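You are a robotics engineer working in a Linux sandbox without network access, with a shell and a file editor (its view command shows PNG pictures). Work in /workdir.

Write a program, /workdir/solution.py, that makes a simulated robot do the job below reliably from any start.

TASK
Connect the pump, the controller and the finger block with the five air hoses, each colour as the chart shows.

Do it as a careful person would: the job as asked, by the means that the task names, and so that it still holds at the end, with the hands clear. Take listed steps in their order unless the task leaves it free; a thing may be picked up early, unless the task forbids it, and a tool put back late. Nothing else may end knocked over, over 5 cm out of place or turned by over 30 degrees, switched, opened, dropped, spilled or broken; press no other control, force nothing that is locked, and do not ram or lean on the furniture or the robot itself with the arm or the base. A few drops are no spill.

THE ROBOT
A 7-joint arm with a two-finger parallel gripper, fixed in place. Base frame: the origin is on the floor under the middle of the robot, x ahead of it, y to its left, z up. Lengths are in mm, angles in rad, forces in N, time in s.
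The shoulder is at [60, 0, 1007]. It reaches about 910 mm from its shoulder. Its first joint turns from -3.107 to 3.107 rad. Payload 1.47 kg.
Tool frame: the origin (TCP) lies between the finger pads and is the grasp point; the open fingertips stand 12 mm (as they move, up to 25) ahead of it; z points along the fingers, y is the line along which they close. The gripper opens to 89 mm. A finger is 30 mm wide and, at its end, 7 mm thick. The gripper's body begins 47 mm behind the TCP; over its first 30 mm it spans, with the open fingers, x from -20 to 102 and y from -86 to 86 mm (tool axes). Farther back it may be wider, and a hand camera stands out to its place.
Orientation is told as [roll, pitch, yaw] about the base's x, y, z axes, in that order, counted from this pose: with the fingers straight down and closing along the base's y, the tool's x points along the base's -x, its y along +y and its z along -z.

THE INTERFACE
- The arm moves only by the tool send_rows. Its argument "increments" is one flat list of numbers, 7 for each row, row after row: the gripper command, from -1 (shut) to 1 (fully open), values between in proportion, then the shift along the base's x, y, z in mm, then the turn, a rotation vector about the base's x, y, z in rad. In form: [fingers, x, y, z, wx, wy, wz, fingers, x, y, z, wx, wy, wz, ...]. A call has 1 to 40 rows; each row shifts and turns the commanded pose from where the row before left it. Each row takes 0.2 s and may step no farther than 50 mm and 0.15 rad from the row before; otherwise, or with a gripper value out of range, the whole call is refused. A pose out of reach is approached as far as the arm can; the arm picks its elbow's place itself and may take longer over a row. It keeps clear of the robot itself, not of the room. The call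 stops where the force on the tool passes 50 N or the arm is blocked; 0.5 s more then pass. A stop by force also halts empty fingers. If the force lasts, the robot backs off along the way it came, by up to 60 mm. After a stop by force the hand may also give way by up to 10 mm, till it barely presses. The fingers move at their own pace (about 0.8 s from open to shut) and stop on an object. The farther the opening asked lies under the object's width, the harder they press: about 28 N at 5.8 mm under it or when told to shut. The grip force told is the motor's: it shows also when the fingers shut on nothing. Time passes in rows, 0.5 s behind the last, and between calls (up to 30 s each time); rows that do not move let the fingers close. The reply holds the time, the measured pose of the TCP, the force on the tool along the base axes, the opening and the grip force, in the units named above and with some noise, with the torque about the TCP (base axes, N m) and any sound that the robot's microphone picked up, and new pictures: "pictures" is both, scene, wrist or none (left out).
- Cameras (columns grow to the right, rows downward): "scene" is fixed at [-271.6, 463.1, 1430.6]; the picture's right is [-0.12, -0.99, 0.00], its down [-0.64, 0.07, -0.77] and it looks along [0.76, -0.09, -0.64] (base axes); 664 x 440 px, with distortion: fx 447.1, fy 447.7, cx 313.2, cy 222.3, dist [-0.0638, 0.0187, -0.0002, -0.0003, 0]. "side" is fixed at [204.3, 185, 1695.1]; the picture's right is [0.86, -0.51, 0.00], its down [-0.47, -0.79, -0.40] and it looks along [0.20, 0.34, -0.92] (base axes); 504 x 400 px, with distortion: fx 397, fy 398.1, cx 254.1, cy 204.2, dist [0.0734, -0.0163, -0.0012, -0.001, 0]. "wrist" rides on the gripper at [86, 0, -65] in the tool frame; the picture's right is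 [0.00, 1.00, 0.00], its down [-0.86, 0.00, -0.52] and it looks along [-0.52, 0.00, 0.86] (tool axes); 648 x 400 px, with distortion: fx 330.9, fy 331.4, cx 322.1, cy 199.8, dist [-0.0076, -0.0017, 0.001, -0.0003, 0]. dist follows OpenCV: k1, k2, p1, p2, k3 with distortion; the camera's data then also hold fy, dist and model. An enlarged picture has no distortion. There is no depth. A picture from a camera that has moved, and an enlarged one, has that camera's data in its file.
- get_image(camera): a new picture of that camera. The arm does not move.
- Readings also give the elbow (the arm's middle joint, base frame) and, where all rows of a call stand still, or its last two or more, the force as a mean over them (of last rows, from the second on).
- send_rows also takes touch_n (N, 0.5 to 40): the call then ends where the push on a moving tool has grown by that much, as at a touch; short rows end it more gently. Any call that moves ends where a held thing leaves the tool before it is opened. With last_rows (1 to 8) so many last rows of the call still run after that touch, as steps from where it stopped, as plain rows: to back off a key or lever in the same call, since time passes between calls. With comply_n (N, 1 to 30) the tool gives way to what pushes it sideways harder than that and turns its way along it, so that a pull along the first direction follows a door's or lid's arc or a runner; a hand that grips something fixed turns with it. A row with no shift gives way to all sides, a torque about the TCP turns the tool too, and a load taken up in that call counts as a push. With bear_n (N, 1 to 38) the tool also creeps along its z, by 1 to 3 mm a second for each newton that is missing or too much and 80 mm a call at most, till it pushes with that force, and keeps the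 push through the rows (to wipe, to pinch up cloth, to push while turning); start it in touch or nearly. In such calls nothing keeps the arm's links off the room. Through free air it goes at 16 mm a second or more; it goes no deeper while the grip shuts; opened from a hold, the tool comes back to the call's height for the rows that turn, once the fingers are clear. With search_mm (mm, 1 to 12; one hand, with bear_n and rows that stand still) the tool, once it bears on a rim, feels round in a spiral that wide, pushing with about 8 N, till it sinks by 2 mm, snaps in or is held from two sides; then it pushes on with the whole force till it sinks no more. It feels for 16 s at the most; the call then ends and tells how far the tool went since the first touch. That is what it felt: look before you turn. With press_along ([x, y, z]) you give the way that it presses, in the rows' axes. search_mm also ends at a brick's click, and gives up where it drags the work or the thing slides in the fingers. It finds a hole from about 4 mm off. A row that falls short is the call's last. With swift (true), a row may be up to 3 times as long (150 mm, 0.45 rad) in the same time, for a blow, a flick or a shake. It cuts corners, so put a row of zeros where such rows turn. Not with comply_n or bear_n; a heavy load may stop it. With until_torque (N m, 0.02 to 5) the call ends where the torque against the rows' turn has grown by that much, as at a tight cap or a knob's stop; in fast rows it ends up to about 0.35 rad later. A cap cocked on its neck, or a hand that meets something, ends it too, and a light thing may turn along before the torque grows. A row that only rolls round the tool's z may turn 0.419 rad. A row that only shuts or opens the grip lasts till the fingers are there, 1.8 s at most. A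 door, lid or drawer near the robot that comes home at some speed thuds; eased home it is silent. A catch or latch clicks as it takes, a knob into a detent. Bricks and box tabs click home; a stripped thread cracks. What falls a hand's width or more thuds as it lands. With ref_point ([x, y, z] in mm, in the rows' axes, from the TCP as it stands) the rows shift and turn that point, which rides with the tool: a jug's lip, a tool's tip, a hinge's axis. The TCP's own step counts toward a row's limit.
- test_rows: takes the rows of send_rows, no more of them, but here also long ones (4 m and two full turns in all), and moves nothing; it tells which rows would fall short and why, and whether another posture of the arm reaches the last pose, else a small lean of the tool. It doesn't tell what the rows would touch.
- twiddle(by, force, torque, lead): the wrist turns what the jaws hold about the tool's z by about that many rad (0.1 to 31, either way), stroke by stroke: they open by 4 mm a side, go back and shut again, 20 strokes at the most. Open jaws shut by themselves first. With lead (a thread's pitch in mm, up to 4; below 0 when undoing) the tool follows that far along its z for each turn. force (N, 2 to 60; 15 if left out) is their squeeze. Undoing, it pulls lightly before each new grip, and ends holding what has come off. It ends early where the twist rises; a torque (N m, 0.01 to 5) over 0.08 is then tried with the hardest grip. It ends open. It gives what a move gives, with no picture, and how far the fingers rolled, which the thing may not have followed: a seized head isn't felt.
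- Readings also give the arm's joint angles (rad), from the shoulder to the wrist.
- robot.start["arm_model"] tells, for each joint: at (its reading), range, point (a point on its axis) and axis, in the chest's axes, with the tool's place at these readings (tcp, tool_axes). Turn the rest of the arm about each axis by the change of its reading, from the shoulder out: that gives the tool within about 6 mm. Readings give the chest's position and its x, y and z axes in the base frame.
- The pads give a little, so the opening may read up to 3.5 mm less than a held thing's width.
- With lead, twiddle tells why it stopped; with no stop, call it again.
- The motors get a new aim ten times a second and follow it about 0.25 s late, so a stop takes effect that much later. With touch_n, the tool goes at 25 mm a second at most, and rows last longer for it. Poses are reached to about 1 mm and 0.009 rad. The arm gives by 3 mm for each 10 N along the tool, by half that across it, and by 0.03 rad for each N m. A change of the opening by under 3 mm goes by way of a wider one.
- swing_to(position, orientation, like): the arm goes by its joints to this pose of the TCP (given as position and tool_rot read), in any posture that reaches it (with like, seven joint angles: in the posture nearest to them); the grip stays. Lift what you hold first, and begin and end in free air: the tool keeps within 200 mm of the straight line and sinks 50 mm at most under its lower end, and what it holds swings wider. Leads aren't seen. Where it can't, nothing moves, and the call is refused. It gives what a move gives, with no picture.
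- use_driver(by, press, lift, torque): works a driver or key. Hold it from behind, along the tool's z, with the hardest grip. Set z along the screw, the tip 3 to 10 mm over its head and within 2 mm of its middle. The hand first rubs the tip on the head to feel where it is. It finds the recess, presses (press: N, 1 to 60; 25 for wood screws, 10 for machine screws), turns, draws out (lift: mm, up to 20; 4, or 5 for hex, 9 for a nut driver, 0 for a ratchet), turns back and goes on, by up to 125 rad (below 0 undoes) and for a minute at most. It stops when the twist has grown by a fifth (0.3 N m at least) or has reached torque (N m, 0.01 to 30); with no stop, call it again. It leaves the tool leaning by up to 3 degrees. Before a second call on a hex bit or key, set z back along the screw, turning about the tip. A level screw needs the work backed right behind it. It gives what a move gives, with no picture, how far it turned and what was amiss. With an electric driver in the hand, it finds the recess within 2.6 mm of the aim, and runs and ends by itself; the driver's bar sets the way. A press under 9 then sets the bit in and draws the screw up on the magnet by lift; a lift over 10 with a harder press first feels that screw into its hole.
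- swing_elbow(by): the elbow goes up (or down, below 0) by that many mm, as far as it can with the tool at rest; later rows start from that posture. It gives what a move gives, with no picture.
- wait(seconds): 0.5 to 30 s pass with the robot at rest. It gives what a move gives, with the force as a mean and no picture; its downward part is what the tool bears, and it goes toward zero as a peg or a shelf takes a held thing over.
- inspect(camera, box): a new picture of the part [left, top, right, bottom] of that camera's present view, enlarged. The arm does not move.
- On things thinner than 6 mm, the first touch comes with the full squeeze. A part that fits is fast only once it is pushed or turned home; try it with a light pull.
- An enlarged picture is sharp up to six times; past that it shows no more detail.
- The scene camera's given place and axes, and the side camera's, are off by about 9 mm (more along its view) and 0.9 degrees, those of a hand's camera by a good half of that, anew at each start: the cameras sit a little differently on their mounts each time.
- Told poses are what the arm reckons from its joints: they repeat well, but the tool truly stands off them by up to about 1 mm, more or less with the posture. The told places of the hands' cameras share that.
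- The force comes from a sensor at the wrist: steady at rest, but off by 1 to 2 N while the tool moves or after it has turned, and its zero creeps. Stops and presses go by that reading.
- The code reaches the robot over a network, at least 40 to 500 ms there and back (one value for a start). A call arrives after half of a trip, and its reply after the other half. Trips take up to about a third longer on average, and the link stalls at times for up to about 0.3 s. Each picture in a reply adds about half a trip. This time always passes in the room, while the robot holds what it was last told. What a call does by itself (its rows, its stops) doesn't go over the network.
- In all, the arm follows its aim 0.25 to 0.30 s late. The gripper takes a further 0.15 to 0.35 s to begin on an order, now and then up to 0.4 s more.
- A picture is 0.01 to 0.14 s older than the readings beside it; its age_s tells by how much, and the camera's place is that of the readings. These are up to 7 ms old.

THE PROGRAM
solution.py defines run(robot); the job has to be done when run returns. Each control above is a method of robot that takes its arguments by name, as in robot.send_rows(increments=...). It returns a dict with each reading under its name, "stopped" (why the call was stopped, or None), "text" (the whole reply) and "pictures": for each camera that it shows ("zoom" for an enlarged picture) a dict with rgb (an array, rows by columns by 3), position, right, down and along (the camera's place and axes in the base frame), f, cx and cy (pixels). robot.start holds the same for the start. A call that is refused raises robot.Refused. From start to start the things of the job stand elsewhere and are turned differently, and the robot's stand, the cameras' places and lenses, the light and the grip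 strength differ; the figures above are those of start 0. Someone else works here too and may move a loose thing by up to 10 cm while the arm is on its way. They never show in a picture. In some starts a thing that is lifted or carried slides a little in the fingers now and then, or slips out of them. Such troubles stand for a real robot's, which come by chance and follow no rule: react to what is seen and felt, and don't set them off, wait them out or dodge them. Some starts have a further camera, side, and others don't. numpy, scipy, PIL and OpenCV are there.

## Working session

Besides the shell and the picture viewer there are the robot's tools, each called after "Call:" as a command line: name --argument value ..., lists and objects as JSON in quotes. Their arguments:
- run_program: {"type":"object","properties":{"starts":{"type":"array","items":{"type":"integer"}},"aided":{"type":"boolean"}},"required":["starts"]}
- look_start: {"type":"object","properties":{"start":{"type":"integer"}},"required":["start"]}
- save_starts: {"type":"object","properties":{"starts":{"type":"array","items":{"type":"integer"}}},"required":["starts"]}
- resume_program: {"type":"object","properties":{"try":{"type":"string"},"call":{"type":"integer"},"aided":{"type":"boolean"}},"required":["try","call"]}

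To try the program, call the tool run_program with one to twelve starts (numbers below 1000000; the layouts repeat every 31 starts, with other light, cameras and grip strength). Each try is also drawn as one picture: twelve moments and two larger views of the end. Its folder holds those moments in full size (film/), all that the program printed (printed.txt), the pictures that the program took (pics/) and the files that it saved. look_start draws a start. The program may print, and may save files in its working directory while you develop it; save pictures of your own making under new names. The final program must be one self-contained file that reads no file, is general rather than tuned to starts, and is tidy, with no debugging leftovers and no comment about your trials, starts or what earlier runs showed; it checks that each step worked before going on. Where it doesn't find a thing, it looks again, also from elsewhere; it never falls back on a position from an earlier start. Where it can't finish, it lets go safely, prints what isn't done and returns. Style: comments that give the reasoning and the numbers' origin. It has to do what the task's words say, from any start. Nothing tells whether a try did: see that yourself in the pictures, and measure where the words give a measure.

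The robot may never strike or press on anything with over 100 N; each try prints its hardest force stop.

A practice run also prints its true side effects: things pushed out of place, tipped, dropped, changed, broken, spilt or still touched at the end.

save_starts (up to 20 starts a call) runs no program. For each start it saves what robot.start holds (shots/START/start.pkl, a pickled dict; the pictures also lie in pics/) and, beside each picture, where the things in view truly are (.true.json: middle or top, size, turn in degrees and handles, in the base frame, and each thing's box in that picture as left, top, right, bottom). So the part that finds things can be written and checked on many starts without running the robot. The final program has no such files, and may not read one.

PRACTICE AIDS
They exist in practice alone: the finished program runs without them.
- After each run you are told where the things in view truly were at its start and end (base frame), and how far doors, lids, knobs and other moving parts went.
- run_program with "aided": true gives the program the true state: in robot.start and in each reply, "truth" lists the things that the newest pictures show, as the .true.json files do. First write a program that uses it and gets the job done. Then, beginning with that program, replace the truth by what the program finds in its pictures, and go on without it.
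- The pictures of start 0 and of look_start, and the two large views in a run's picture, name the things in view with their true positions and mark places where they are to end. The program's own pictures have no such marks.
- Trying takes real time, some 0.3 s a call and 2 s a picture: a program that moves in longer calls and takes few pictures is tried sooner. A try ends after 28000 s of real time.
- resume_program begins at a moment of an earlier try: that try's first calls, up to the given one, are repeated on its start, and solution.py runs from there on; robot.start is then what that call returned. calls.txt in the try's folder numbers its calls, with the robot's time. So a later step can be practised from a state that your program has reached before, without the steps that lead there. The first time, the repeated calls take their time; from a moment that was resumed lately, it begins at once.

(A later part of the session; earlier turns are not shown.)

```bash
cd /workdir; cat dev/src/a_base.py dev/src/b_ports.py
```

```text
import collections
import functools
import itertools

import cv2
import numpy as np
from scipy.ndimage import gaussian_filter
from scipy.optimize import least_squares
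from scipy.signal import find_peaks
from scipy.spatial.transform import Rotation

UP = np.array([0.0, 0.0, 1.0])

# The three boxes are screwed down side by side, with their ports in one row.
# Distances along the row, from the pump's AIR port, triangulated from pictures.
PORT_NAMES = ["AIR", "VAC", "P", "V", "1", "2", "3", "A", "B", "C"]
PORT_U = np.array([0.0, 44, 139, 181, 231, 273, 315, 405, 447, 489])
PORT_H = 45.0          # height of the ports over the bench
BOX_H = 90.0           # height of the boxes
BENCH_END = 550.0      # the bench ends just past the finger block
FULL_OPEN = 88.8


class GiveUp(Exception):
    """The job cannot go on."""


# ---------------------------------------------------------------- geometry

def unit(v):
    return v / np.linalg.norm(v, axis=-1, keepdims=True)


def heading_vector(heading, rise=0.0):
    return np.array([np.cos(heading) * np.cos(rise), np.sin(heading) * np.cos(rise), np.sin(rise)])


def wrap(angle):
    return (angle + np.pi) % (2 * np.pi) - np.pi


def tool_axes(roll, pitch, yaw):
    return Rotation.from_euler("xyz", [roll, pitch, yaw]).as_matrix() @ np.diag([-1.0, 1, -1])


def turn_between(start, end):
    return Rotation.from_matrix(end @ start.T).as_rotvec()


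class View:
    """A picture with its camera's place and axes (columns: right, down, along)."""

    def __init__(self, picture):
        self.rgb = np.asarray(picture["rgb"])
        self.place = np.array(picture["position"], float)
        told = np.array([picture[k] for k in ("right", "down", "along")], float).T
        self.axes = Rotation.from_matrix(told).as_matrix()
        self.focal = np.array([picture["f"], picture.get("fy", picture["f"])], float)
        self.centre = np.array([picture["cx"], picture["cy"]], float)
        self.dist = np.array(picture.get("dist", np.zeros(5)), float)

    def changed(self, place, axes):
        view = View.__new__(View)
        view.__dict__.update(self.__dict__, place=place, axes=axes)
        return view

    def seen_from(self, origin, axes):
        """The same view, told in another frame."""
        return self.changed(axes.T @ (self.place - origin), axes.T @ self.axes)

    def project(self, points):
        local = (np.asarray(points) - self.place) @ self.axes
        depth = np.maximum(local[..., 2], 1.0)
        x, y = np.clip(local[..., 0] / depth, -2, 2), np.clip(local[..., 1] / depth, -2, 2)
        k1, k2, p1, p2, k3 = self.dist
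        r2 = x * x + y * y
        radial = 1 + r2 * (k1 + r2 * (k2 + r2 * k3))
        bent = np.stack([x * radial + 2 * p1 * x * y + p2 * (r2 + 2 * x * x),
                         y * radial + 2 * p2 * x * y + p1 * (r2 + 2 * y * y)], -1)
        return bent * self.focal + self.centre

    def shows(self, points):
        pixels = self.project(points)
        return ((pixels >= 0) & (pixels <= np.array(self.rgb.shape[1::-1]) - 1)).all(-1)

    def rays(self, pixels):
        matrix = np.array([[self.focal[0], 0, self.centre[0]], [0, self.focal[1], self.centre[1]], [0, 0, 1]])
        flat = cv2.undistortPoints(np.array(pixels, float).reshape(-1, 1, 2), matrix, self.dist)[:, 0]
        return unit(np.c_[flat, np.ones(len(flat))] @ self.axes.T)

    def on_level(self, pixels, height):
        rays = self.rays(pixels)
        return self.place + rays * (height - self.place[2]) / np.minimum(rays[:, 2:], -1e-3)

    def sample(self, image, points, outside=0.0):
        """Values of an image of this view's size where the points show."""
        pixels = self.project(points).astype(np.float32)
        shape = pixels.shape[:-1]
        flat = pixels.reshape(-1, 2)
        width = 1024    # remap takes fewer than 32768 rows and columns
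        padded = np.resize(flat, (-(-len(flat) // width) * width, 2)).reshape(-1, width, 2)
        values = cv2.remap(image, padded, None, cv2.INTER_LINEAR,
                           borderMode=cv2.BORDER_CONSTANT, borderValue=[outside] * 4)
        return values.reshape(-1, *image.shape[2:])[:len(flat)].reshape(*shape, *image.shape[2:])


# ---------------------------------------------------------------- the arm

class Kinematics:
    """The arm's joints, to choose postures that keep clear of the joint limits.

    With the camera on the robot's side of the hand, the last joint works near one of its ends
    (+-175 degrees), and it cannot change ends with a hose in the hand. Swinging the elbow aside,
    as the robot does by itself at a limit, wins up to 45 degrees.
    """

    def __init__(self, start):
        model = start["arm_model"]
        chest, chest_axes = np.array(start["chest position"]), np.array(start["chest axes"]).T
        self.at, self.range = np.array(model["at"]), np.array(model["range"])
        self.points = chest + np.array(model["point"]) @ chest_axes.T
        self.shoulder = self.points[0]
        self.axes = unit(np.array(model["axis"]) @ chest_axes.T)
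        self.tcp = chest + chest_axes @ model["tcp"]
        self.tool = Rotation.from_matrix(chest_axes @ np.array(model["tool_axes"]).T).as_matrix()

    def forward(self, joints):
        """The tool's place and axes, the Jacobian (decimetres and radians), and the elbow's place."""
        turn, shift, points, axes = np.eye(3), np.zeros(3), [], []
        steps = Rotation.from_rotvec(self.axes * (joints - self.at)[:, None]).as_matrix()
        for point, axis, step in zip(self.points, self.axes, steps):
            points.append(turn @ point + shift)
            axes.append(turn @ axis)
            shift, turn = shift + turn @ (point - step @ point), turn @ step
        tcp = turn @ self.tcp + shift
        return tcp, turn @ self.tool, np.c_[np.cross(axes, tcp - np.array(points)) / 100, axes].T, points[3]

    def solve(self, place, axes, joints):
        """The joint angles next to these that reach a pose, or None."""
        for _ in range(30):
            tcp, tool, jacobian, _ = self.forward(joints)
            error = np.r_[(place - tcp) / 100, turn_between(tool, axes)]
            if np.linalg.norm(error) < 2e-3:
                return joints
            step = jacobian.T @ np.linalg.solve(jacobian @ jacobian.T + 1e-3 * np.eye(6), error)
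            joints = joints + step / max(1, np.abs(step).max() / 0.4)
        return None

    def azimuth(self, place):
        return np.arctan2(*(place - self.shoulder)[1::-1])

    def posture(self, pose, end):
        """How far at least the elbow swings aside for a pose with the last joint near one end, and the joint angles."""
        azimuth = self.azimuth(pose[0])
        joints = np.array([azimuth, 0.5, 0, 1.9, 0, 0.7, end * np.pi])
        for _ in range(30):
            joints = self.solve(*pose, joints)
            if joints is None:
                break
            _, _, jacobian, elbow = self.forward(joints)
            aside = abs((elbow - self.shoulder) @ heading_vector(azimuth + np.pi / 2))
            # More than 60 degrees wins next to nothing, and farther back the elbow meets the robot's stand.
            if aside > 255 or elbow[0] < self.shoulder[0] - 140:
                break
            if np.minimum(joints - self.range[:, 0], self.range[:, 1] - joints).min() > 0.05:
                return aside, joints
            swing = np.linalg.svd(jacobian)[2][-1]    # the motion that leaves the tool where it is
            joints = joints - 0.15 * end * np.sign(swing[6]) * swing
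        return np.inf, None

    def best_end(self, poses, now):
        """The end from which all the poses are reached most easily, the present one if it does well enough, or None."""
        strain = {end: max(self.posture(pose, end)[0] for pose in poses) + 150 * (end * now[6] < 0) for end in (-1, 1)}
        end = min(strain, key=strain.get)
        return end if strain[end] < np.inf else None


class Shot:
    """A picture of the hand camera, with its place as told and with how that depends on the robot's errors.

    The errors are a shift and a turn of the camera on its mount, and an offset of each joint's reading.
    """

    def __init__(self, picture, tcp, jacobian):
        self.told = view = View(picture)
        lever = np.cross(jacobian[3:].T, view.place - tcp).T
        self.shifts = np.c_[view.axes, np.zeros((3, 3)), 100 * jacobian[:3] + lever]
        self.turns = np.c_[np.zeros((3, 3)), view.axes, jacobian[3:]]

    def view(self, errors):
        return self.told.changed(self.told.place + self.shifts @ errors,
                                 Rotation.from_rotvec(self.turns @ errors).as_matrix() @ self.told.axes)


class Arm:
    """Moves to absolute poses in the base frame and keeps the last readings, corrected for the known errors."""

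    def __init__(self, robot):
        self.robot = robot
        self.kinematics = Kinematics(robot.start)
        self.opening = FULL_OPEN
        self.heard = ""
        self.free_height = -np.inf    # over this the hand may spin round
        self.errors = np.zeros(13)    # see Shot
        self.aim, self.aim_axes = np.array(robot.start["position"], float), tool_axes(*robot.start["tool_rot"])
        self.shift_error, self.turn_error = np.zeros(3), np.eye(3)
        self.read(robot.start)
        self.camera = self.shot().told.seen_from(self.place, self.axes)    # in the tool frame

    def read(self, reply):
        self.reply = reply
        self.joints = np.array(reply["joint angles"], float)
        self.jacobian = self.kinematics.forward(self.joints)[2]
        self.force = np.array(reply.get("mean force", reply["force"]), float)
        self.width = reply["width"]
        self.heard += " " + str(reply.get("heard", ""))
        self.correct(self.errors)

    def correct(self, errors):
        """Work out where the tool, and the robot's aim for it, truly are."""
        off = self.jacobian @ errors[6:]
        shift, turn = 100 * off[:3], Rotation.from_rotvec(off[3:]).as_matrix()
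        self.place, self.axes = self.reply["position"] + shift, turn @ tool_axes(*self.reply["tool_rot"])
        self.aim, self.aim_axes = self.aim + shift - self.shift_error, turn @ self.turn_error.T @ self.aim_axes
        self.errors, self.shift_error, self.turn_error = errors, shift, turn

    def move(self, place=None, axes=None, opening=None, step=45.0, rest=0, via=(), picture=False, **options):
        """Go in straight lines through the poses in via to a pose. True if the arm got there."""
        if opening is not None:
            self.opening = opening
        grip = float(np.clip(2 * self.opening / FULL_OPEN - 1, -1, 1))
        goal = (self.aim if place is None else np.array(place, float), self.aim_axes if axes is None else axes)
        rows, start = [], self.aim
        for place, axes in (*via, goal):
            change = np.r_[place - self.aim, turn_between(self.aim_axes, axes)]
            count = int(max(np.linalg.norm(change[:3]) / step, np.linalg.norm(change[3:]) / 0.14)) + 1
            rows += [[grip, *(change / count).tolist()]] * count
            self.aim, self.aim_axes = place, axes
        rows += [[grip] + [0.0] * 6] * rest
        for first in range(0, len(rows), 40):
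            shown = "wrist" if picture and first + 40 >= len(rows) else "none"
            self.read(self.robot.send_rows(increments=sum(rows[first:first + 40], []), pictures=shown, **options))
            if self.reply["stopped"]:
                break
        if self.reply["stopped"] and "touch_n" in options and not via:
            # After a touch the robot's aim stays on the line, as far along as the tool got.
            line = unit(self.aim - start)
            self.aim = start + line * (line @ (self.place - start))
        strayed = (np.linalg.norm(self.place - self.aim) > (10 if "touch_n" in options else 4)
                   or np.linalg.norm(turn_between(self.axes, self.aim_axes)) > 0.06)
        if strayed or (self.reply["stopped"] and "touch_n" not in options):
            self.aim, self.aim_axes = self.place, self.axes
        return not (self.reply["stopped"] or strayed)

    def swing(self, pose, end):
        """Go by the joints to over a pose. The hand spins and sways on the way, so both ends are high up."""
        place = np.r_[pose[0][:2], max(pose[0][2], self.free_height)]
        turned = [Rotation.from_euler("z", end * turn).as_matrix() @ pose[1] for turn in (0, 0.25, 0.5, 0.75)]
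        postures = [(*self.kinematics.posture((place, axes), end), axes) for axes in turned]
        _, joints, axes = next((posture for posture in postures if posture[0] < 150), postures[-1])
        for turn in (0, 0.5 * np.sign(self.joints[6])):    # a wrist at its end can keep the arm from rising
            if self.aim[2] < self.free_height - 5:
                self.move(np.r_[self.aim[:2], self.free_height], Rotation.from_euler("z", turn).as_matrix() @ self.aim_axes)
        if joints is None or self.place[2] < self.free_height - 20:
            return False
        angles = Rotation.from_matrix(axes @ np.diag([-1.0, 1, -1])).as_euler("xyz")
        try:
            self.read(self.robot.swing_to(position=place.tolist(), orientation=angles.tolist(), like=joints.tolist()))
        except self.robot.Refused:
            return False
        self.aim, self.aim_axes = ((self.place, self.axes) if self.reply["stopped"]
                                   else (place + self.shift_error, self.turn_error @ axes))
        return not self.reply["stopped"]

    def prepare(self, poses):
        """Take a posture that reaches all these poses, by a swing to the first if need be. False if there is none."""
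        end = self.kinematics.best_end(poses, self.joints)
        if end is None:
            return False
        # Close to the robot the first and third joints can wind up against each other.
        wound = abs(self.joints[0] - self.kinematics.azimuth(self.place)) > 1.6
        return (end * self.joints[6] > 0 and not wound) or self.swing(poses[0], end)

    def travel(self, pose, **options):
        """Go through free air to a pose, or as near as the arm gets."""
        self.prepare([pose])
        if not self.move(*pose, **options) and not self.reply["stopped"]:    # the straight way may be a dead end
            end = self.kinematics.best_end([pose], self.joints)
            if end and self.swing(pose, end):
                self.move(*pose, **options)

    def shot(self):
        """The hand camera's picture of the last reply, or a new one."""
        pictures = self.reply.get("pictures") or {}
        if "wrist" not in pictures:
            pictures = self.robot.get_image(camera="wrist")["pictures"]
        return Shot(pictures["wrist"], self.place, self.jacobian)

    def zoom(self, point, times):
        """An enlarged view of the hand camera around a point in the base frame."""
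        size = np.array(self.camera.rgb.shape[1::-1])
        half = size / times / 2
        pixel = self.camera.project(self.axes.T @ (point - self.place) - self.camera.axes @ self.errors[:3])
        middle = np.clip(pixel, half, size - half)
        box = [int(round(x)) for x in (*(middle - half), *(middle + half))]
        picture = self.robot.inspect(camera="wrist", box=box)["pictures"]["zoom"]
        return Shot(picture, self.place, self.jacobian).view(self.errors)

    def camera_pose(self, eye, yaw, pitch, roll=0.0):
        """The tool's pose that puts the hand camera at eye."""
        axes = tool_axes(roll, pitch, yaw)
        return eye - axes @ self.camera.place, axes


# ---------------------------------------------------------------- the ports

def find_rings(view):
    """Pixel centres of the ports: light elliptic rings, 18 mm across, round a dark 7.5 mm hole."""
    grey = cv2.GaussianBlur(view.rgb.min(2).astype(np.float32), (0, 0), 0.6)
    found = []
    for level in np.geomspace(18, 200, 14):    # the rings' brightness is unknown
        contours, tree = cv2.findContours((grey > level).astype(np.uint8), cv2.RETR_CCOMP, cv2.CHAIN_APPROX_NONE)
        for outer, (_, _, child, parent) in zip(contours, tree[0] if contours else []):
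            if parent >= 0 or child < 0 or tree[0][child][0] >= 0 or len(outer) < 14 or len(contours[child]) < 6:
                continue
            middle, size, _ = cv2.fitEllipse(outer)
            area = cv2.contourArea(outer)
            elliptic = abs(area - np.pi * size[0] * size[1] / 4) < 0.04 * area
            off_centre = np.hypot(*np.subtract(middle, cv2.fitEllipse(contours[child])[0]))
            # The hole takes 17 % of the area, a little more when blurred; the letter O's takes over 30 %.
            if elliptic and off_centre < 0.08 * min(size) and 0.1 < cv2.contourArea(contours[child]) / area < 0.29:
                found.append(middle)
    rings, found = [], np.array(found).reshape(-1, 2)
    while len(found):
        same = np.hypot(*(found - found[0]).T) < 3
        rings.append(found[same].mean(0))
        found = found[~same]
    return np.array(rings).reshape(-1, 2)


class Bench:
    """A frame on the bench under the AIR port: u along the row of ports, f into the boxes, h up."""

    def __init__(self, origin, heading):
        self.origin, self.heading = np.array(origin, float), float(heading)
        self.axes = Rotation.from_euler("z", heading - np.pi / 2).as_matrix()

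    def to_base(self, points):
        return self.origin + np.asarray(points, float) @ self.axes.T

    def from_base(self, points):
        return (np.asarray(points, float) - self.origin) @ self.axes

    def ports(self):
        return self.to_base(np.c_[PORT_U, np.zeros(10), np.full(10, PORT_H)])


def find_row(view):
    """The bench frame from one picture, or None.

    Two rings at one height and a known distance apart fix the row. The
    uneven spacing of the ports then tells the right pairing from wrong ones.
    """
    rings = find_rings(view)
    if len(rings) < 6:
        return None
    drops = view.on_level(rings, view.place[2] - 1) - view.place
    best, best_score = None, 5.5
    for (a, b), (i, j) in itertools.product(itertools.permutations(range(len(rings)), 2),
                                            itertools.combinations(range(10), 2)):
        span = drops[b] - drops[a]
        if j - i < 3 or np.cross(span, drops[a])[2] <= 0:    # seen from the front, u runs to the right
            continue
        depth = (PORT_U[j] - PORT_U[i]) / np.linalg.norm(span)
        if not 100 < depth < 600:
            continue
        bench = Bench(view.place + depth * drops[a] - PORT_U[i] * unit(span) - PORT_H * UP,
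                      np.arctan2(span[1], span[0]) + np.pi / 2)
        gaps = np.linalg.norm(view.project(bench.ports())[:, None] - rings, axis=2).min(1)
        score = np.maximum(1 - (gaps / 3) ** 2, 0).sum()
        if score > best_score:
            best, best_score = bench, score
    return best


class Calibration:
    """Fits the bench frame and the robot's errors to all the rings seen so far."""

    # What is told of them: about 5 mm and half a degree for the mount, 1 mm at the tool for the joints.
    EXPECTED = np.repeat([4.0, 0.008, 0.003], [3, 3, 7])

    def __init__(self, bench):
        self.bench, self.errors, self.miss = bench, np.zeros(13), np.inf
        self.seen = []

    def add(self, shot, pixels):
        """Note the rings that a picture shows within so many pixels of a port. Gives their number."""
        view, before = shot.told, len(self.seen)
        expected = shot.view(self.errors).project(self.bench.ports())
        for ring in find_rings(view):
            gaps = np.linalg.norm(expected - ring, axis=1)
            if gaps.min() < pixels:
                self.seen.append((gaps.argmin(), view.rays(ring)[0], view.place, shot.shifts, shot.turns))
        return len(self.seen) - before

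    def fit(self):
        ports, rays, places, shifts, turns = (np.array(column) for column in zip(*self.seen))

        def misses(x):
            """In thousandths of a radian; a pixel is three."""
            towards = unit(Bench(x[:3], x[3]).ports()[ports] - places - shifts @ x[4:])
            return 1000 * (towards - Rotation.from_rotvec(turns @ x[4:]).apply(rays))

        x = least_squares(lambda x: np.r_[misses(x).ravel() / 1.5, x[4:] / self.EXPECTED],
                          np.r_[self.bench.origin, self.bench.heading, self.errors], loss="soft_l1",
                          x_scale=np.r_[4, 4, 4, 0.008, self.EXPECTED]).x
        self.bench, self.errors = Bench(x[:3], x[3]), x[4:]
        self.miss = np.median(np.linalg.norm(misses(x), axis=1))
```

```bash
cd /workdir; cat dev/src/c_chart.py dev/src/d_plugs.py dev/src/f_hand.py dev/src/y_dev.py
```

```text
# ---------------------------------------------------------------- colours and the chart

COLOURS = ["red", "yellow", "green", "blue", "white"]
YELLOW, WHITE = 1, 4
HUES = np.array([2, 45, 138, 220], np.float32)    # degrees, once the camera's cast is taken out
CHART_SLOTS = np.array([0, 1, 3, 4, 5, 6, 7, 9, 10, 11])    # the chart leaves a gap between two boxes


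def colour_maps(balanced):
    """How red, yellow (or brass), green and blue each pixel is, from 0 to 1. Mid grey must be (1, 1, 1)."""
    hue, saturation, value = cv2.split(cv2.cvtColor(balanced, cv2.COLOR_RGB2HSV))
    strength = np.clip((saturation - 0.12) / 0.3, 0, 1) * np.clip((value - 0.1) / 0.1, 0, 1)
    off = np.abs((hue[..., None] - HUES + 180) % 360 - 180)
    return strength[..., None] * np.clip((22 - off) / 10, 0, 1)


def read_chart(view):
    """The colour that the chart gives to each port, from left to right, or None.

    A cut across the chart just under its row of ports meets each of the four
    coloured lines twice. The uneven spacing tells which two places are left,
    and there the white line's dark outline has to show. Many cuts vote.
    """
    picture = view.rgb[::-1, ::-1].astype(np.float32)    # the hand camera sees the room upside down
    picture /= np.median(picture.reshape(-1, 3), 0).astype(np.float32)
    height, width = picture.shape[:2]
    votes = collections.Counter()
    for slant in range(-8, 9, 4):
        turn = cv2.getRotationMatrix2D((width / 2, height / 2), slant, 1)
        turned = cv2.blur(cv2.warpAffine(picture, turn, (width, height)), (1, 3))
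        brightness = turned.mean(2)
        paper = cv2.morphologyEx(brightness, cv2.MORPH_CLOSE, np.ones((1, 15)))
        ink = colour_maps(turned)
        ink = cv2.morphologyEx(ink, cv2.MORPH_TOPHAT, np.ones((1, 13))) * (paper > 0.9)[..., None]
        for row in range(0, height, 2):
            cuts = sorted((x, colour) for colour in range(4)
                          for x in find_peaks(ink[row, :, colour], height=0.6, distance=10)[0])
            if sorted(colour for _, colour in cuts) != [0, 0, 1, 1, 2, 2, 3, 3]:
                continue
            for left_over in itertools.combinations(range(10), 2):
                taken = np.delete(np.arange(10), left_over)
                places = np.polyval(np.polyfit(CHART_SLOTS[taken], [x for x, _ in cuts], 2), CHART_SLOTS)
                if np.abs(places[taken] - [x for x, _ in cuts]).max() > 2.5:
                    continue
                outlines = [np.interp(places[i] + np.arange(-4, 5), np.arange(width), brightness[row] / (paper[row] + 1e-3))
                            for i in left_over]
                if all(outline.min() < 0.9 for outline in outlines):
                    colours = np.full(10, WHITE)
                    colours[taken] = [colour for _, colour in cuts]
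                    votes[tuple(colours.tolist())] += 1
    for colours, count in votes.most_common(1):
        if count >= 4 and count > 0.8 * sum(votes.values()):
            return list(colours)
    return None


# ---------------------------------------------------------------- the plugs, as seen from above

# A plug's parts along its axis, counted from its middle: (rear end, front end, radius).
NOZZLE, BARREL, COLLAR = (12.5, 22.5, 3.0), (-14.5, 12.5, 6.5), (-22.5, -14.5, 4.0)
HOSE_RADIUS = 2.5
SEATED_DEPTH = 10.0    # the whole nozzle goes in
PLUG_MATCH = 0.25      # plugs match their pattern by 0.4 to 0.9, other things by less than 0.1


def plug_axes(heading, rise=0.0, roll=0.0):
    """Columns: towards the nozzle, to the left, up."""
    return Rotation.from_euler("xyz", [roll, -rise, heading + np.pi / 2]).as_matrix()


class Plug:
    """A plug's pose in the bench frame. Its heading is 0 when it points at the boxes; rise lifts the nozzle."""

    def __init__(self, colour, middle, heading=0.0, rise=0.0, score=0.0):
        self.colour, self.middle, self.score = colour, np.array(middle, float), score
        self.heading, self.rise = heading, rise
        self.axes = plug_axes(heading, rise)
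        self.axis = self.axes[:, 0]

    @staticmethod
    def seated(colour, port):
        return Plug(colour, [PORT_U[port], SEATED_DEPTH - NOZZLE[1], PORT_H])

    def along(self, distances):
        return self.middle + np.multiply.outer(distances, self.axis)

    def distance(self, points):
        """How far points are from the plug's surface."""
        offset = points - self.middle
        s = offset @ self.axis
        radial = np.linalg.norm(offset - s[..., None] * self.axis, axis=-1)
        return np.min([np.hypot(np.maximum(radial - radius, 0), np.maximum(np.maximum(rear - s, s - front), 0))
                       for rear, front, radius in (NOZZLE, BARREL, COLLAR)], axis=0)


class Sight:
    """A picture of the bench, in the bench frame, sorted into the five colours."""

    def __init__(self, view, bench):
        self.view = view = view.seen_from(bench.origin, bench.axes)
        rows, columns = view.rgb.shape[:2]
        ground = view.on_level(np.mgrid[:columns:8, :rows:8].T.reshape(-1, 2), 0)
        on_bench = (ground[:, 1] < 0) & (np.abs(ground[:, 0] - PORT_U.mean()) < 320)
        grey = np.median(view.rgb[::8, ::8].reshape(-1, 3)[on_bench | ~on_bench.any()], axis=0)
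        balanced = cv2.GaussianBlur((view.rgb / np.maximum(grey, 1)).astype(np.float32), (0, 0), 0.6)
        colours = colour_maps(balanced)
        coloured = colours.max(2)

        # The boxes and the black fingers hide the bench.
        face = np.r_[np.linspace([-40, 2, 0], [PORT_U[-1] + 40, 2, 0], 12),
                     np.linspace([PORT_U[-1] + 40, 2, BOX_H], [-40, 2, BOX_H], 12)]
        black = ((balanced.max(2) < 0.4) & (coloured < 0.5)).astype(np.float32)
        self.unhidden = 1 - cv2.morphologyEx(black, cv2.MORPH_OPEN, np.ones((15, 15)))
        self.open = cv2.fillPoly(self.unhidden.copy(), [view.project(face).astype(np.int32)], 0)

        # White is what is lighter than the bench around it, however unevenly that is lit. The
        # bench's light is a mean over about 18 mm that gives outliers less and less weight.
        light = balanced.min(2)
        small, plain = (cv2.resize(x, None, fx=0.25, fy=0.25, interpolation=cv2.INTER_AREA)
                        for x in (light, self.open * (coloured < 0.3)))
        blur, weight = 0.25 * 18 * view.focal[0] / view.place[2], plain
        for _ in range(4):
            around = cv2.GaussianBlur(small * weight, (0, 0), blur) / (cv2.GaussianBlur(weight, (0, 0), blur) + 1e-6)
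            weight = plain / (1 + ((small / (around + 1e-3) - 1) / 0.05) ** 2)
        white = np.clip((light / (cv2.resize(around, (columns, rows)) + 1e-3) - 1.04) / 0.14, 0, 1) * (1 - coloured)
        self.colours = np.dstack([colours, white]).astype(np.float32)
        self.others = [cv2.dilate(colours[..., [other for other in range(4) if other not in (colour, YELLOW)]].max(2),
                                  np.ones((2, 2))) for colour in range(len(COLOURS))]

    def outline(self, plug, margin):
        """A mask of the pixels that a plug covers."""
        mask = np.zeros(self.open.shape, np.uint8)
        ring = np.array([plug.axes @ [0, np.cos(a), np.sin(a)] for a in np.arange(12) * np.pi / 6])
        for rear, front, radius in (NOZZLE, BARREL, COLLAR):
            rims = plug.along([rear - margin, front + margin])[:, None] + (radius + margin) * ring
            cv2.fillConvexPoly(mask, cv2.convexHull(self.view.project(rims.reshape(-1, 3)).round().astype(np.int32)), 1)
        return mask > 0

    def unexplained(self, known):
        """The pixels that show the bench's surroundings, and none of the known plugs."""
        counts = self.open.copy()
        for plug in known:
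            counts[self.outline(plug, 1.0)] = 0
        return counts

    def layers(self, colour, known=()):
        """What tells of one colour's plugs: that colour, brass, and whether the pixel counts.

        Pixels that a known plug explains count no longer, and those of another colour's hose count little.
        """
        counts = self.unexplained(known) * (1 - 0.7 * self.others[colour])
        return np.dstack([self.colours[..., colour] * counts, self.colours[..., YELLOW] * counts, counts])


def plug_pattern(s, y, slant, colour):
    """How a plug looks at points s (along) and y (across) of the plane through its axis that faces the camera.

    slant is the cotangent of the angle between its axis and the way to the camera. The result weighs
    the layers of a Sight so that a perfect match sums up to 1 and a bare bench to less than 0.
    """
    def covers(rear, front, radius):
        bulge = abs(slant) * np.sqrt(np.maximum(radius ** 2 - y ** 2, 0))
        return (np.abs(y) < radius) & (s > rear - bulge) & (s < front + bulge)

    barrel, nozzle, collar = covers(*BARREL), covers(*NOZZLE), covers(*COLLAR)
    hose = covers(COLLAR[0] - 16, COLLAR[0], HOSE_RADIUS) & ~collar
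    nozzle, collar = nozzle & (~barrel | (slant > 0)), collar & (~barrel | (slant < 0))
    body = barrel & ~nozzle & ~collar
    around = (np.abs(y) < BARREL[2] + 3) & (s > COLLAR[0] - 12) & (s < NOZZLE[1] + 4) & ~(body | hose | nozzle | collar)
    around = around + 2.0 * ((np.abs(y) < HOSE_RADIUS) & (s > NOZZLE[1] + 3))
    # The hose tells front from rear; the nozzle lies in the shade, and white flanks are as dark as the bench.
    own = body * (1.0 - 0.8 * (colour == WHITE) * (np.abs(y) > 4.5)) + 1.5 * hose * (1.0 - 0.8 * (np.abs(y) > 1.5))
    brass = 2.0 * collar + 0.8 * nozzle
    # Neighbours may lie close by, so colour outside the plug counts only half against it.
    if colour == YELLOW:
        own, brass = own + (brass > 0), np.zeros_like(brass)
    weights = np.stack([2 * own - around - (brass > 0), 2 * brass - (colour != YELLOW) * (0.5 * around + own), -own - brass], -1)
    return (weights / (own + brass).sum()).astype(np.float32)


def outlying(u):
    """What a match loses for lying far beside the pump, where plugs seldom get and other things stand."""
    return 0.002 * np.maximum(-100 - u, 0)


def fit_plug(plug, sights, layers, height_known=False):
    """Climb from a rough pose to the one that matches the pictures best."""
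    s, y = (grid.ravel() for grid in np.mgrid[-40:36:1.0, -9:9.1:1.0])
    seeing = []
    for sight, layer in zip(sights, layers):
        sight_line = unit(sight.view.place - plug.middle)
        seen = sight.view.sample(layer, plug.along(np.linspace(-20, 20, 9)))[:, 2].mean()
        if (seen > 0.3 and sight_line[2] > 0.55 and abs(sight_line @ plug.axis) < 0.93
                and sight.view.shows(plug.along([-30, 15])).all()):
            slant = sight_line @ plug.axis / np.linalg.norm(np.cross(sight_line, plug.axis))
            seeing.append((sight.view, layer, sight_line, plug_pattern(s, y, slant, plug.colour)))
    if not seeing:
        return Plug(plug.colour, plug.middle, plug.heading, plug.rise, -1.0)

    def match(pose):
        axis = heading_vector(pose[3] + np.pi / 2, pose[4])
        sums = sum((view.sample(layer, pose[:3] + np.outer(s, axis) + np.outer(y, unit(np.cross(axis, line))))
                    * weights).sum(0) for view, layer, line, weights in seeing)
        share = sums.sum() / max(0.1 * len(seeing) - 0.9 * sums[2], 0.9)    # of what could be seen
        # Unless the pictures say otherwise, it lies low and as steep as supposed. Its hose cannot run into the boxes.
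        return (share - 0.002 * (pose[2] - BARREL[2]) - (pose[4] - plug.rise) ** 2
                - 0.03 * max(pose[1] - 38 * axis[1], 0) - outlying(pose[0]))

    pose = np.r_[plug.middle, plug.heading, plug.rise]
    stereo = len(seeing) > 1 and not height_known
    line = np.mean([line / line[2] for _, _, line, _ in seeing], axis=0)
    if not stereo and not height_known:    # one picture tells no height
        pose[:3] -= line * (pose[2] - BARREL[2] - 13 * abs(plug.rise))
    best = match(pose)
    for size in (2.0, 1.0, 0.5, 0.25):
        for _ in range(8):
            axis, before = heading_vector(pose[3] + np.pi / 2), best
            moves = [np.r_[axis, 0, 0], np.r_[np.cross(axis, UP), 0, 0], np.r_[0, 0, 0, 0.06, 0]]
            if stereo:
                moves += [np.r_[line, 0, 0], np.r_[0, 0, 0, 0, 0.06]]
            for move, sign in itertools.product(moves, (size, -size)):
                trial = pose + sign * move
                trial[2] = max(trial[2], BARREL[2] + 13 * abs(trial[4]))
                score = match(trial)
                if score > best:
                    pose, best = trial, score
            if best == before:
                break
    return Plug(plug.colour, pose[:3], wrap(pose[3]), pose[4], best)


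def depth_in_port(sights, colour, port):
    """How deep a plug of this colour sits in a port, or None if none does."""
    s, y = (grid.ravel() for grid in np.mgrid[-34:8:1.0, -9:9.1:1.0])    # the front end may be hidden
    depths, scores = np.arange(0, SEATED_DEPTH + 3.1, 0.5), []
    plug = Plug.seated(colour, port)
    for sight in sights:
        line = unit(sight.view.place - plug.middle)
        if line[2] > 0.55 and sight.view.sample(sight.unhidden, plug.along(np.arange(-30, 6, 3))).mean() > 0.8:
            layer = np.dstack([sight.colours[..., colour], sight.colours[..., YELLOW], np.ones_like(sight.open)])
            weights = plug_pattern(s, y, line[1] / np.hypot(line[0], line[2]), colour)
            points = plug.along(np.add.outer(depths - SEATED_DEPTH, s)) + np.outer(y, unit(np.cross(plug.axis, line)))
            scores.append((sight.view.sample(layer * sight.unhidden[..., None], points) * weights).sum((1, 2)))
    scores = np.median(scores, axis=0) if scores else -np.ones(1)
    # An empty port scores under -0.6, a plug that is half hidden by a hose over -0.25.
    return depths[scores.argmax()] if scores.max() > -0.42 else None


def find_plugs(sights, colour, count, known, region):
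    """Up to so many loose plugs of a colour within a region (u and f from, to), the best match first."""
    cell, half = 2.0, 18
    u, f = np.meshgrid(np.arange(*region[:2], cell), np.arange(*region[2:], cell))
    x, y = np.meshgrid(*[np.arange(-half, half + 1) * cell] * 2)
    headings = np.arange(-np.pi, np.pi, np.pi / 12)
    patterns = [plug_pattern(y * np.cos(a) - x * np.sin(a), x * np.cos(a) + y * np.sin(a), 0.3, colour) for a in headings]
    found, least = [], PLUG_MATCH + 0.2 * (colour == YELLOW)    # two strands of yellow hose look much like a plug

    def plan_at(height, layers):
        plan = sum(sight.view.sample(layer, np.dstack([u, f, np.full_like(u, height)]))
                   for sight, layer in zip(sights, layers))
        return plan / np.maximum(plan[..., 2:], 1)

    def best_of(rough, layers):
        """Fit all, and the best once more if it has tilted, as it then looks different."""
        best, start = max(((fit_plug(plug, sights, layers), plug) for plug in rough), key=lambda pair: pair[0].score)
        return fit_plug(best, sights, layers) if start.rise or abs(best.rise) > 0.1 else best

    def lying(heights, layers):
        rough = []
        for height in heights:
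            plan = cv2.copyMakeBorder(plan_at(height, layers), *[half] * 4, cv2.BORDER_CONSTANT)
            for heading, pattern in zip(headings, patterns):
                _, score, _, (column, row) = cv2.minMaxLoc(cv2.matchTemplate(plan, pattern, cv2.TM_CCORR) - outlying(u))
                rough.append(Plug(colour, [u[row, column], f[row, column], height], heading, 0.0, score))
        tried = []
        for plug in sorted(rough, key=lambda plug: -plug.score):
            if len(tried) < 3 and all(np.linalg.norm(plug.along(15) - other.along(15)) > 14 for other in tried):
                tried.append(plug)
        best = best_of(tried, layers)
        turned = best_of([Plug(colour, best.along(BARREL[0] + BARREL[1]), best.heading + np.pi)], layers)
        return max(best, turned, key=lambda plug: plug.score)

    def standing(height, layers):
        """A steep plug looks different from each side, but it is the thickest patch of its colour."""
        thickness = gaussian_filter(plan_at(height, layers)[..., 0], 4 / cell) - 3 * outlying(u)
        row, column = np.unravel_index(thickness.argmax(), u.shape)
        middle = [u[row, column], f[row, column], height]
        return best_of([Plug(colour, middle, heading, -np.arcsin(height / 25)) for heading in headings[::3]], layers)

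    while len(found) < count:
        layers = [sight.layers(colour, [*known, *found]) for sight in sights]
        best = lying((7.0, 16.0), layers)    # on the bench, or on top of another plug
        if best.score < least + 0.15:
            # Among the hoses of seated plugs it may be caught high up, or hang with its nozzle on the bench.
            best = max(best, lying((26.0, 37.0, 48.0, 59.0), layers), standing(12.0, layers), standing(18.0, layers),
                       key=lambda plug: plug.score - 0.1 * abs(plug.rise))
        if best.score < least:
            break
        found.append(best)
    return found


# ---------------------------------------------------------------- the held plug and its port, close up

def circle(at, radius, span, count):
    """Points and tangents of an arc round the x axis, span to either side of its top."""
    angles = np.radians(np.linspace(-span, span, count))
    return np.array([[(at, radius * np.sin(a), radius * np.cos(a)), (0, np.cos(a), -np.sin(a))] for a in angles])


def fit_edges(view, place, axes, edges, ranges, spread):
    """Lay a model's edges on those of a picture. Gives its place, its axes and the match (0 to 1).

    The model may shift along the line of sight, to the left and up in the picture, tilt and turn.
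    ranges are the values of these five to try first; spread is how far each is expected to be off.
    """
    line = unit(place - view.place)
    left = unit(axes[:, 1] - line * (line @ axes[:, 1]))
    shifts = np.array([line, left, np.cross(line, left)])
    points = edges[:, 0] @ axes.T
    tangents = unit(view.project(place + points + 0.1 * edges[:, 1] @ axes.T) - view.project(place + points))
    scale = view.focal[0] / np.linalg.norm(place - view.place)    # pixels a mm

    def matches(slopes, changes):
        turns = Rotation.from_rotvec(changes[:, 3:] @ axes[:, 1:].T).as_matrix()
        slope = view.sample(slopes, (place + changes[:, :3] @ shifts)[:, None] + points @ turns.transpose(0, 2, 1))
        across = slope[..., :3] * tangents[:, 1:] - slope[..., 3:] * tangents[:, :1]
        return np.tanh(np.linalg.norm(across, axis=-1)).mean(1) - 0.01 * ((changes / spread) ** 2).sum(1)

    changes = np.array(list(itertools.product(*ranges)), float)
    steps = np.array(list(itertools.product(*[(-1, 0, 1) if len(tried) > 1 else (0,) for tried in ranges])))
    for blur in (0.35, 0.18, 0.1):    # mm
        image = cv2.GaussianBlur(np.sqrt(view.rgb.astype(np.float32)), (0, 0), blur * scale)
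        slopes = np.dstack(np.gradient(image, axis=(1, 0))) * np.float32(blur * scale)
        scores = np.concatenate([matches(slopes, part) for part in np.array_split(changes, len(changes) // 3000 + 1)])
        best = changes[scores.argmax()]
        for size in (1.0, 1.0, 1.0, 0.5, 0.5, 0.5, 0.25, 0.25):
            changes = best + steps * size * blur * np.array([4, 1, 1, 0.08, 0.05])
            scores = matches(slopes, changes)
            best = changes[scores.argmax()]
    return place + best[:3] @ shifts, Rotation.from_rotvec(best[3:] @ axes[:, 1:].T).as_matrix() @ axes, scores.max()


def plug_rims():
    """The edges of a plug that show from behind and above, counted from the barrel's rear end."""
    sides = [[(s, side * COLLAR[2], 0), (1, 0, 0)] for side in (-1, 1) for s in np.linspace(COLLAR[0] + 1, COLLAR[1], 5)]
    # The barrel's ends are chamfered by 0.8 mm, the collar's by 0.3 mm.
    edges = np.r_[circle(BARREL[1] - 0.8, BARREL[2], 70, 24), circle(BARREL[0], BARREL[2] - 0.8, 125, 36),
                  circle(COLLAR[1], COLLAR[2], 70, 12), circle(COLLAR[0], COLLAR[2] - 0.3, 120, 24), sides]
    edges[:, 0, 0] -= BARREL[0]    # tilting about the barrel's rear end keeps a fit's values apart
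    return edges


def find_held_plug(view, middle, axes):
    """The pose of the plug between the fingers, from where it is expected.

    The camera sees it from behind: the rims' sizes give its distance, the space between them its tilt.
    """
    ranges = (np.arange(-9, 10, 3), np.arange(-1.5, 2, 0.75), np.arange(-7, 7.1, 0.5), np.arange(-0.39, 0.4, 0.03), (-0.01, 0.01))
    rear, axes, match = fit_edges(view, middle + BARREL[0] * axes[:, 0], axes, plug_rims(), ranges, [6, 2, 5, 0.25, 0.03])
    return rear - BARREL[0] * axes[:, 0], axes, match


def find_port(view, port):
    """The middle of a port in the bench frame, from the rims of its hole and of its ring."""
    edges = np.r_[circle(0, 3.5, 174, 30), circle(0, 9.0, 45, 12)]
    across = np.arange(-4, 4.1, 0.4)
    place, _, match = fit_edges(view, np.array([PORT_U[port], 0, PORT_H]), plug_axes(0.0), edges,
                                ((0,), across, across, (0,), (0,)), [1, 2, 2, 1, 1])
    return place + (place - view.place) * place[1] / (view.place[1] - place[1]), match


def find_gap(view, port):
    """How far a plug in a port stands out from its seat, measured against the port's ring in the same picture."""
    across = np.arange(-5, 5.1, 0.4)
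    mouth, axes, ring_match = fit_edges(view, np.array([PORT_U[port], 0, PORT_H]), plug_axes(0.0), circle(0, 9.0, 110, 36),
                               ((0,), across, across, (0,), (0,)), [1, 3, 3, 1, 1])
    seat = mouth + (BARREL[0] - BARREL[1]) * axes[:, 0]
    rear, _, match = fit_edges(view, seat, axes, plug_rims(), ((0,), across[9:17], across, (0,), (-0.04, 0, 0.04)), [1, 2, 5, 1, 0.1])
    ray = rear - view.place
    log("gap", PORT_NAMES[port], (mouth - [PORT_U[port], 0, PORT_H]).round(1), "%.2f %.2f" % (ring_match, match), (seat - rear - ray * (seat - rear)[2] / ray[2]).round(2))
    return (seat - rear - ray * (seat - rear)[2] / ray[2])[1]


import sys, os, pickle, time
sys.path.insert(0, '/workdir/dev')
import vis
np.set_printoptions(suppress=True, linewidth=200, legacy='1.25') if int(np.__version__[0]) > 1 else np.set_printoptions(suppress=True, linewidth=200)
_n = [0]; _calls = [0, 0.0]; _t0 = time.time(); _scenes = []
def log(*a):
    with open('log.txt', 'a') as f: print('[%d %.0f %.0f]' % (_calls[0], _calls[1], time.time() - _t0), *a, file=f)
def _plain(v):
    if isinstance(v, (View, Bench, Plug, Grasp)): return dict(v.__dict__)
    return v
def keep(name, **k):
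    _n[0] += 1
    if name == 'draw' or name == 'scene' and k['missing']:
        sc = k['scene']
        _scenes.append(vis.draw(globals(), sc, k.get('grasps', ()), 0.85, k.get('paths', ())))
        cv2.putText(_scenes[-1], str(_calls[0]), (3, 20), 0, .6, (255, 0, 255), 1)
        from mont import mont
        mont(_scenes, 3, 'scenes.png')
    if name == 'draw': return
    if name == 'scene': k = dict(views=[s.view.__dict__ for s in k['scene'].sights], call=_calls[0], errors=k['errors'])
    pickle.dump({a: _plain(v) for a, v in k.items()}, open('%s%03d.pkl' % (name, _calls[0]), 'wb'))
class _Cap(Exception): pass
class _Robot:
    def __init__(s, r): s._r = r; s.start = r.start; s.Refused = r.Refused
    def __getattr__(s, name):
        def call(**k):
            _calls[0] += 1
            if os.path.exists('/workdir/dev/stop') or time.time() - _t0 > float(open('/workdir/dev/cap.txt').read()): raise _Cap()
            r = getattr(s._r, name)(**k)
            _calls[1] = r.get('time', _calls[1])
            if name == 'swing_to': log('swing', np.round(k['like'], 2))
            with open('replies.txt', 'a') as f:
                print(_calls[0], name, len(k.get('increments', [])) // 7, {a: v for a, v in k.items() if a != 'increments'}, [r.get(a) for a in ('time', 'position', 'tool_rot', 'force', 'width', 'joint angles', 'heard', 'stopped')], file=f)
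            if r.get('stopped') and 'as much as was asked' not in r['stopped']: log('STOP', r['stopped'])
            [log('TEXT', l[:200]) for l in r.get('text', '').split('\n') if 'short' in l or 'reach' in l]
            if r.get('heard') and r['heard'] != 'snap': log('HEARD', r['heard'])
            return r
        return call
_run = run
def run(robot):
    if robot.start.get('time', 0) > 1:
        import glob
        src = open('/workdir/dev/resume.txt').read().strip()
        c = pickle.load(open(sorted(glob.glob('/workdir/' + src + '/cal*.pkl'))[0], 'rb'))
        init = Job.__init__
        def init2(self, r):
            init(self, r); self.bench = Bench(c['bench']['origin'], c['bench']['heading']); self.calibration = Calibration(self.bench); self.calibration.seen = c['seen']; self.sights([]); self.arm.free_height = self.bench.origin[2] + 200; self.chart = c['chart']; self.clicked = set(eval(open('/workdir/dev/clicked.txt').read()))
        Job.__init__ = init2; Job.find_bench = Job.find_chart = lambda s: None
        if os.path.exists('/workdir/dev/hook.py'): exec(open('/workdir/dev/hook.py').read(), globals())
    try: _run(_Robot(robot))
    except _Cap: print('dev cap')
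    log('end')
```

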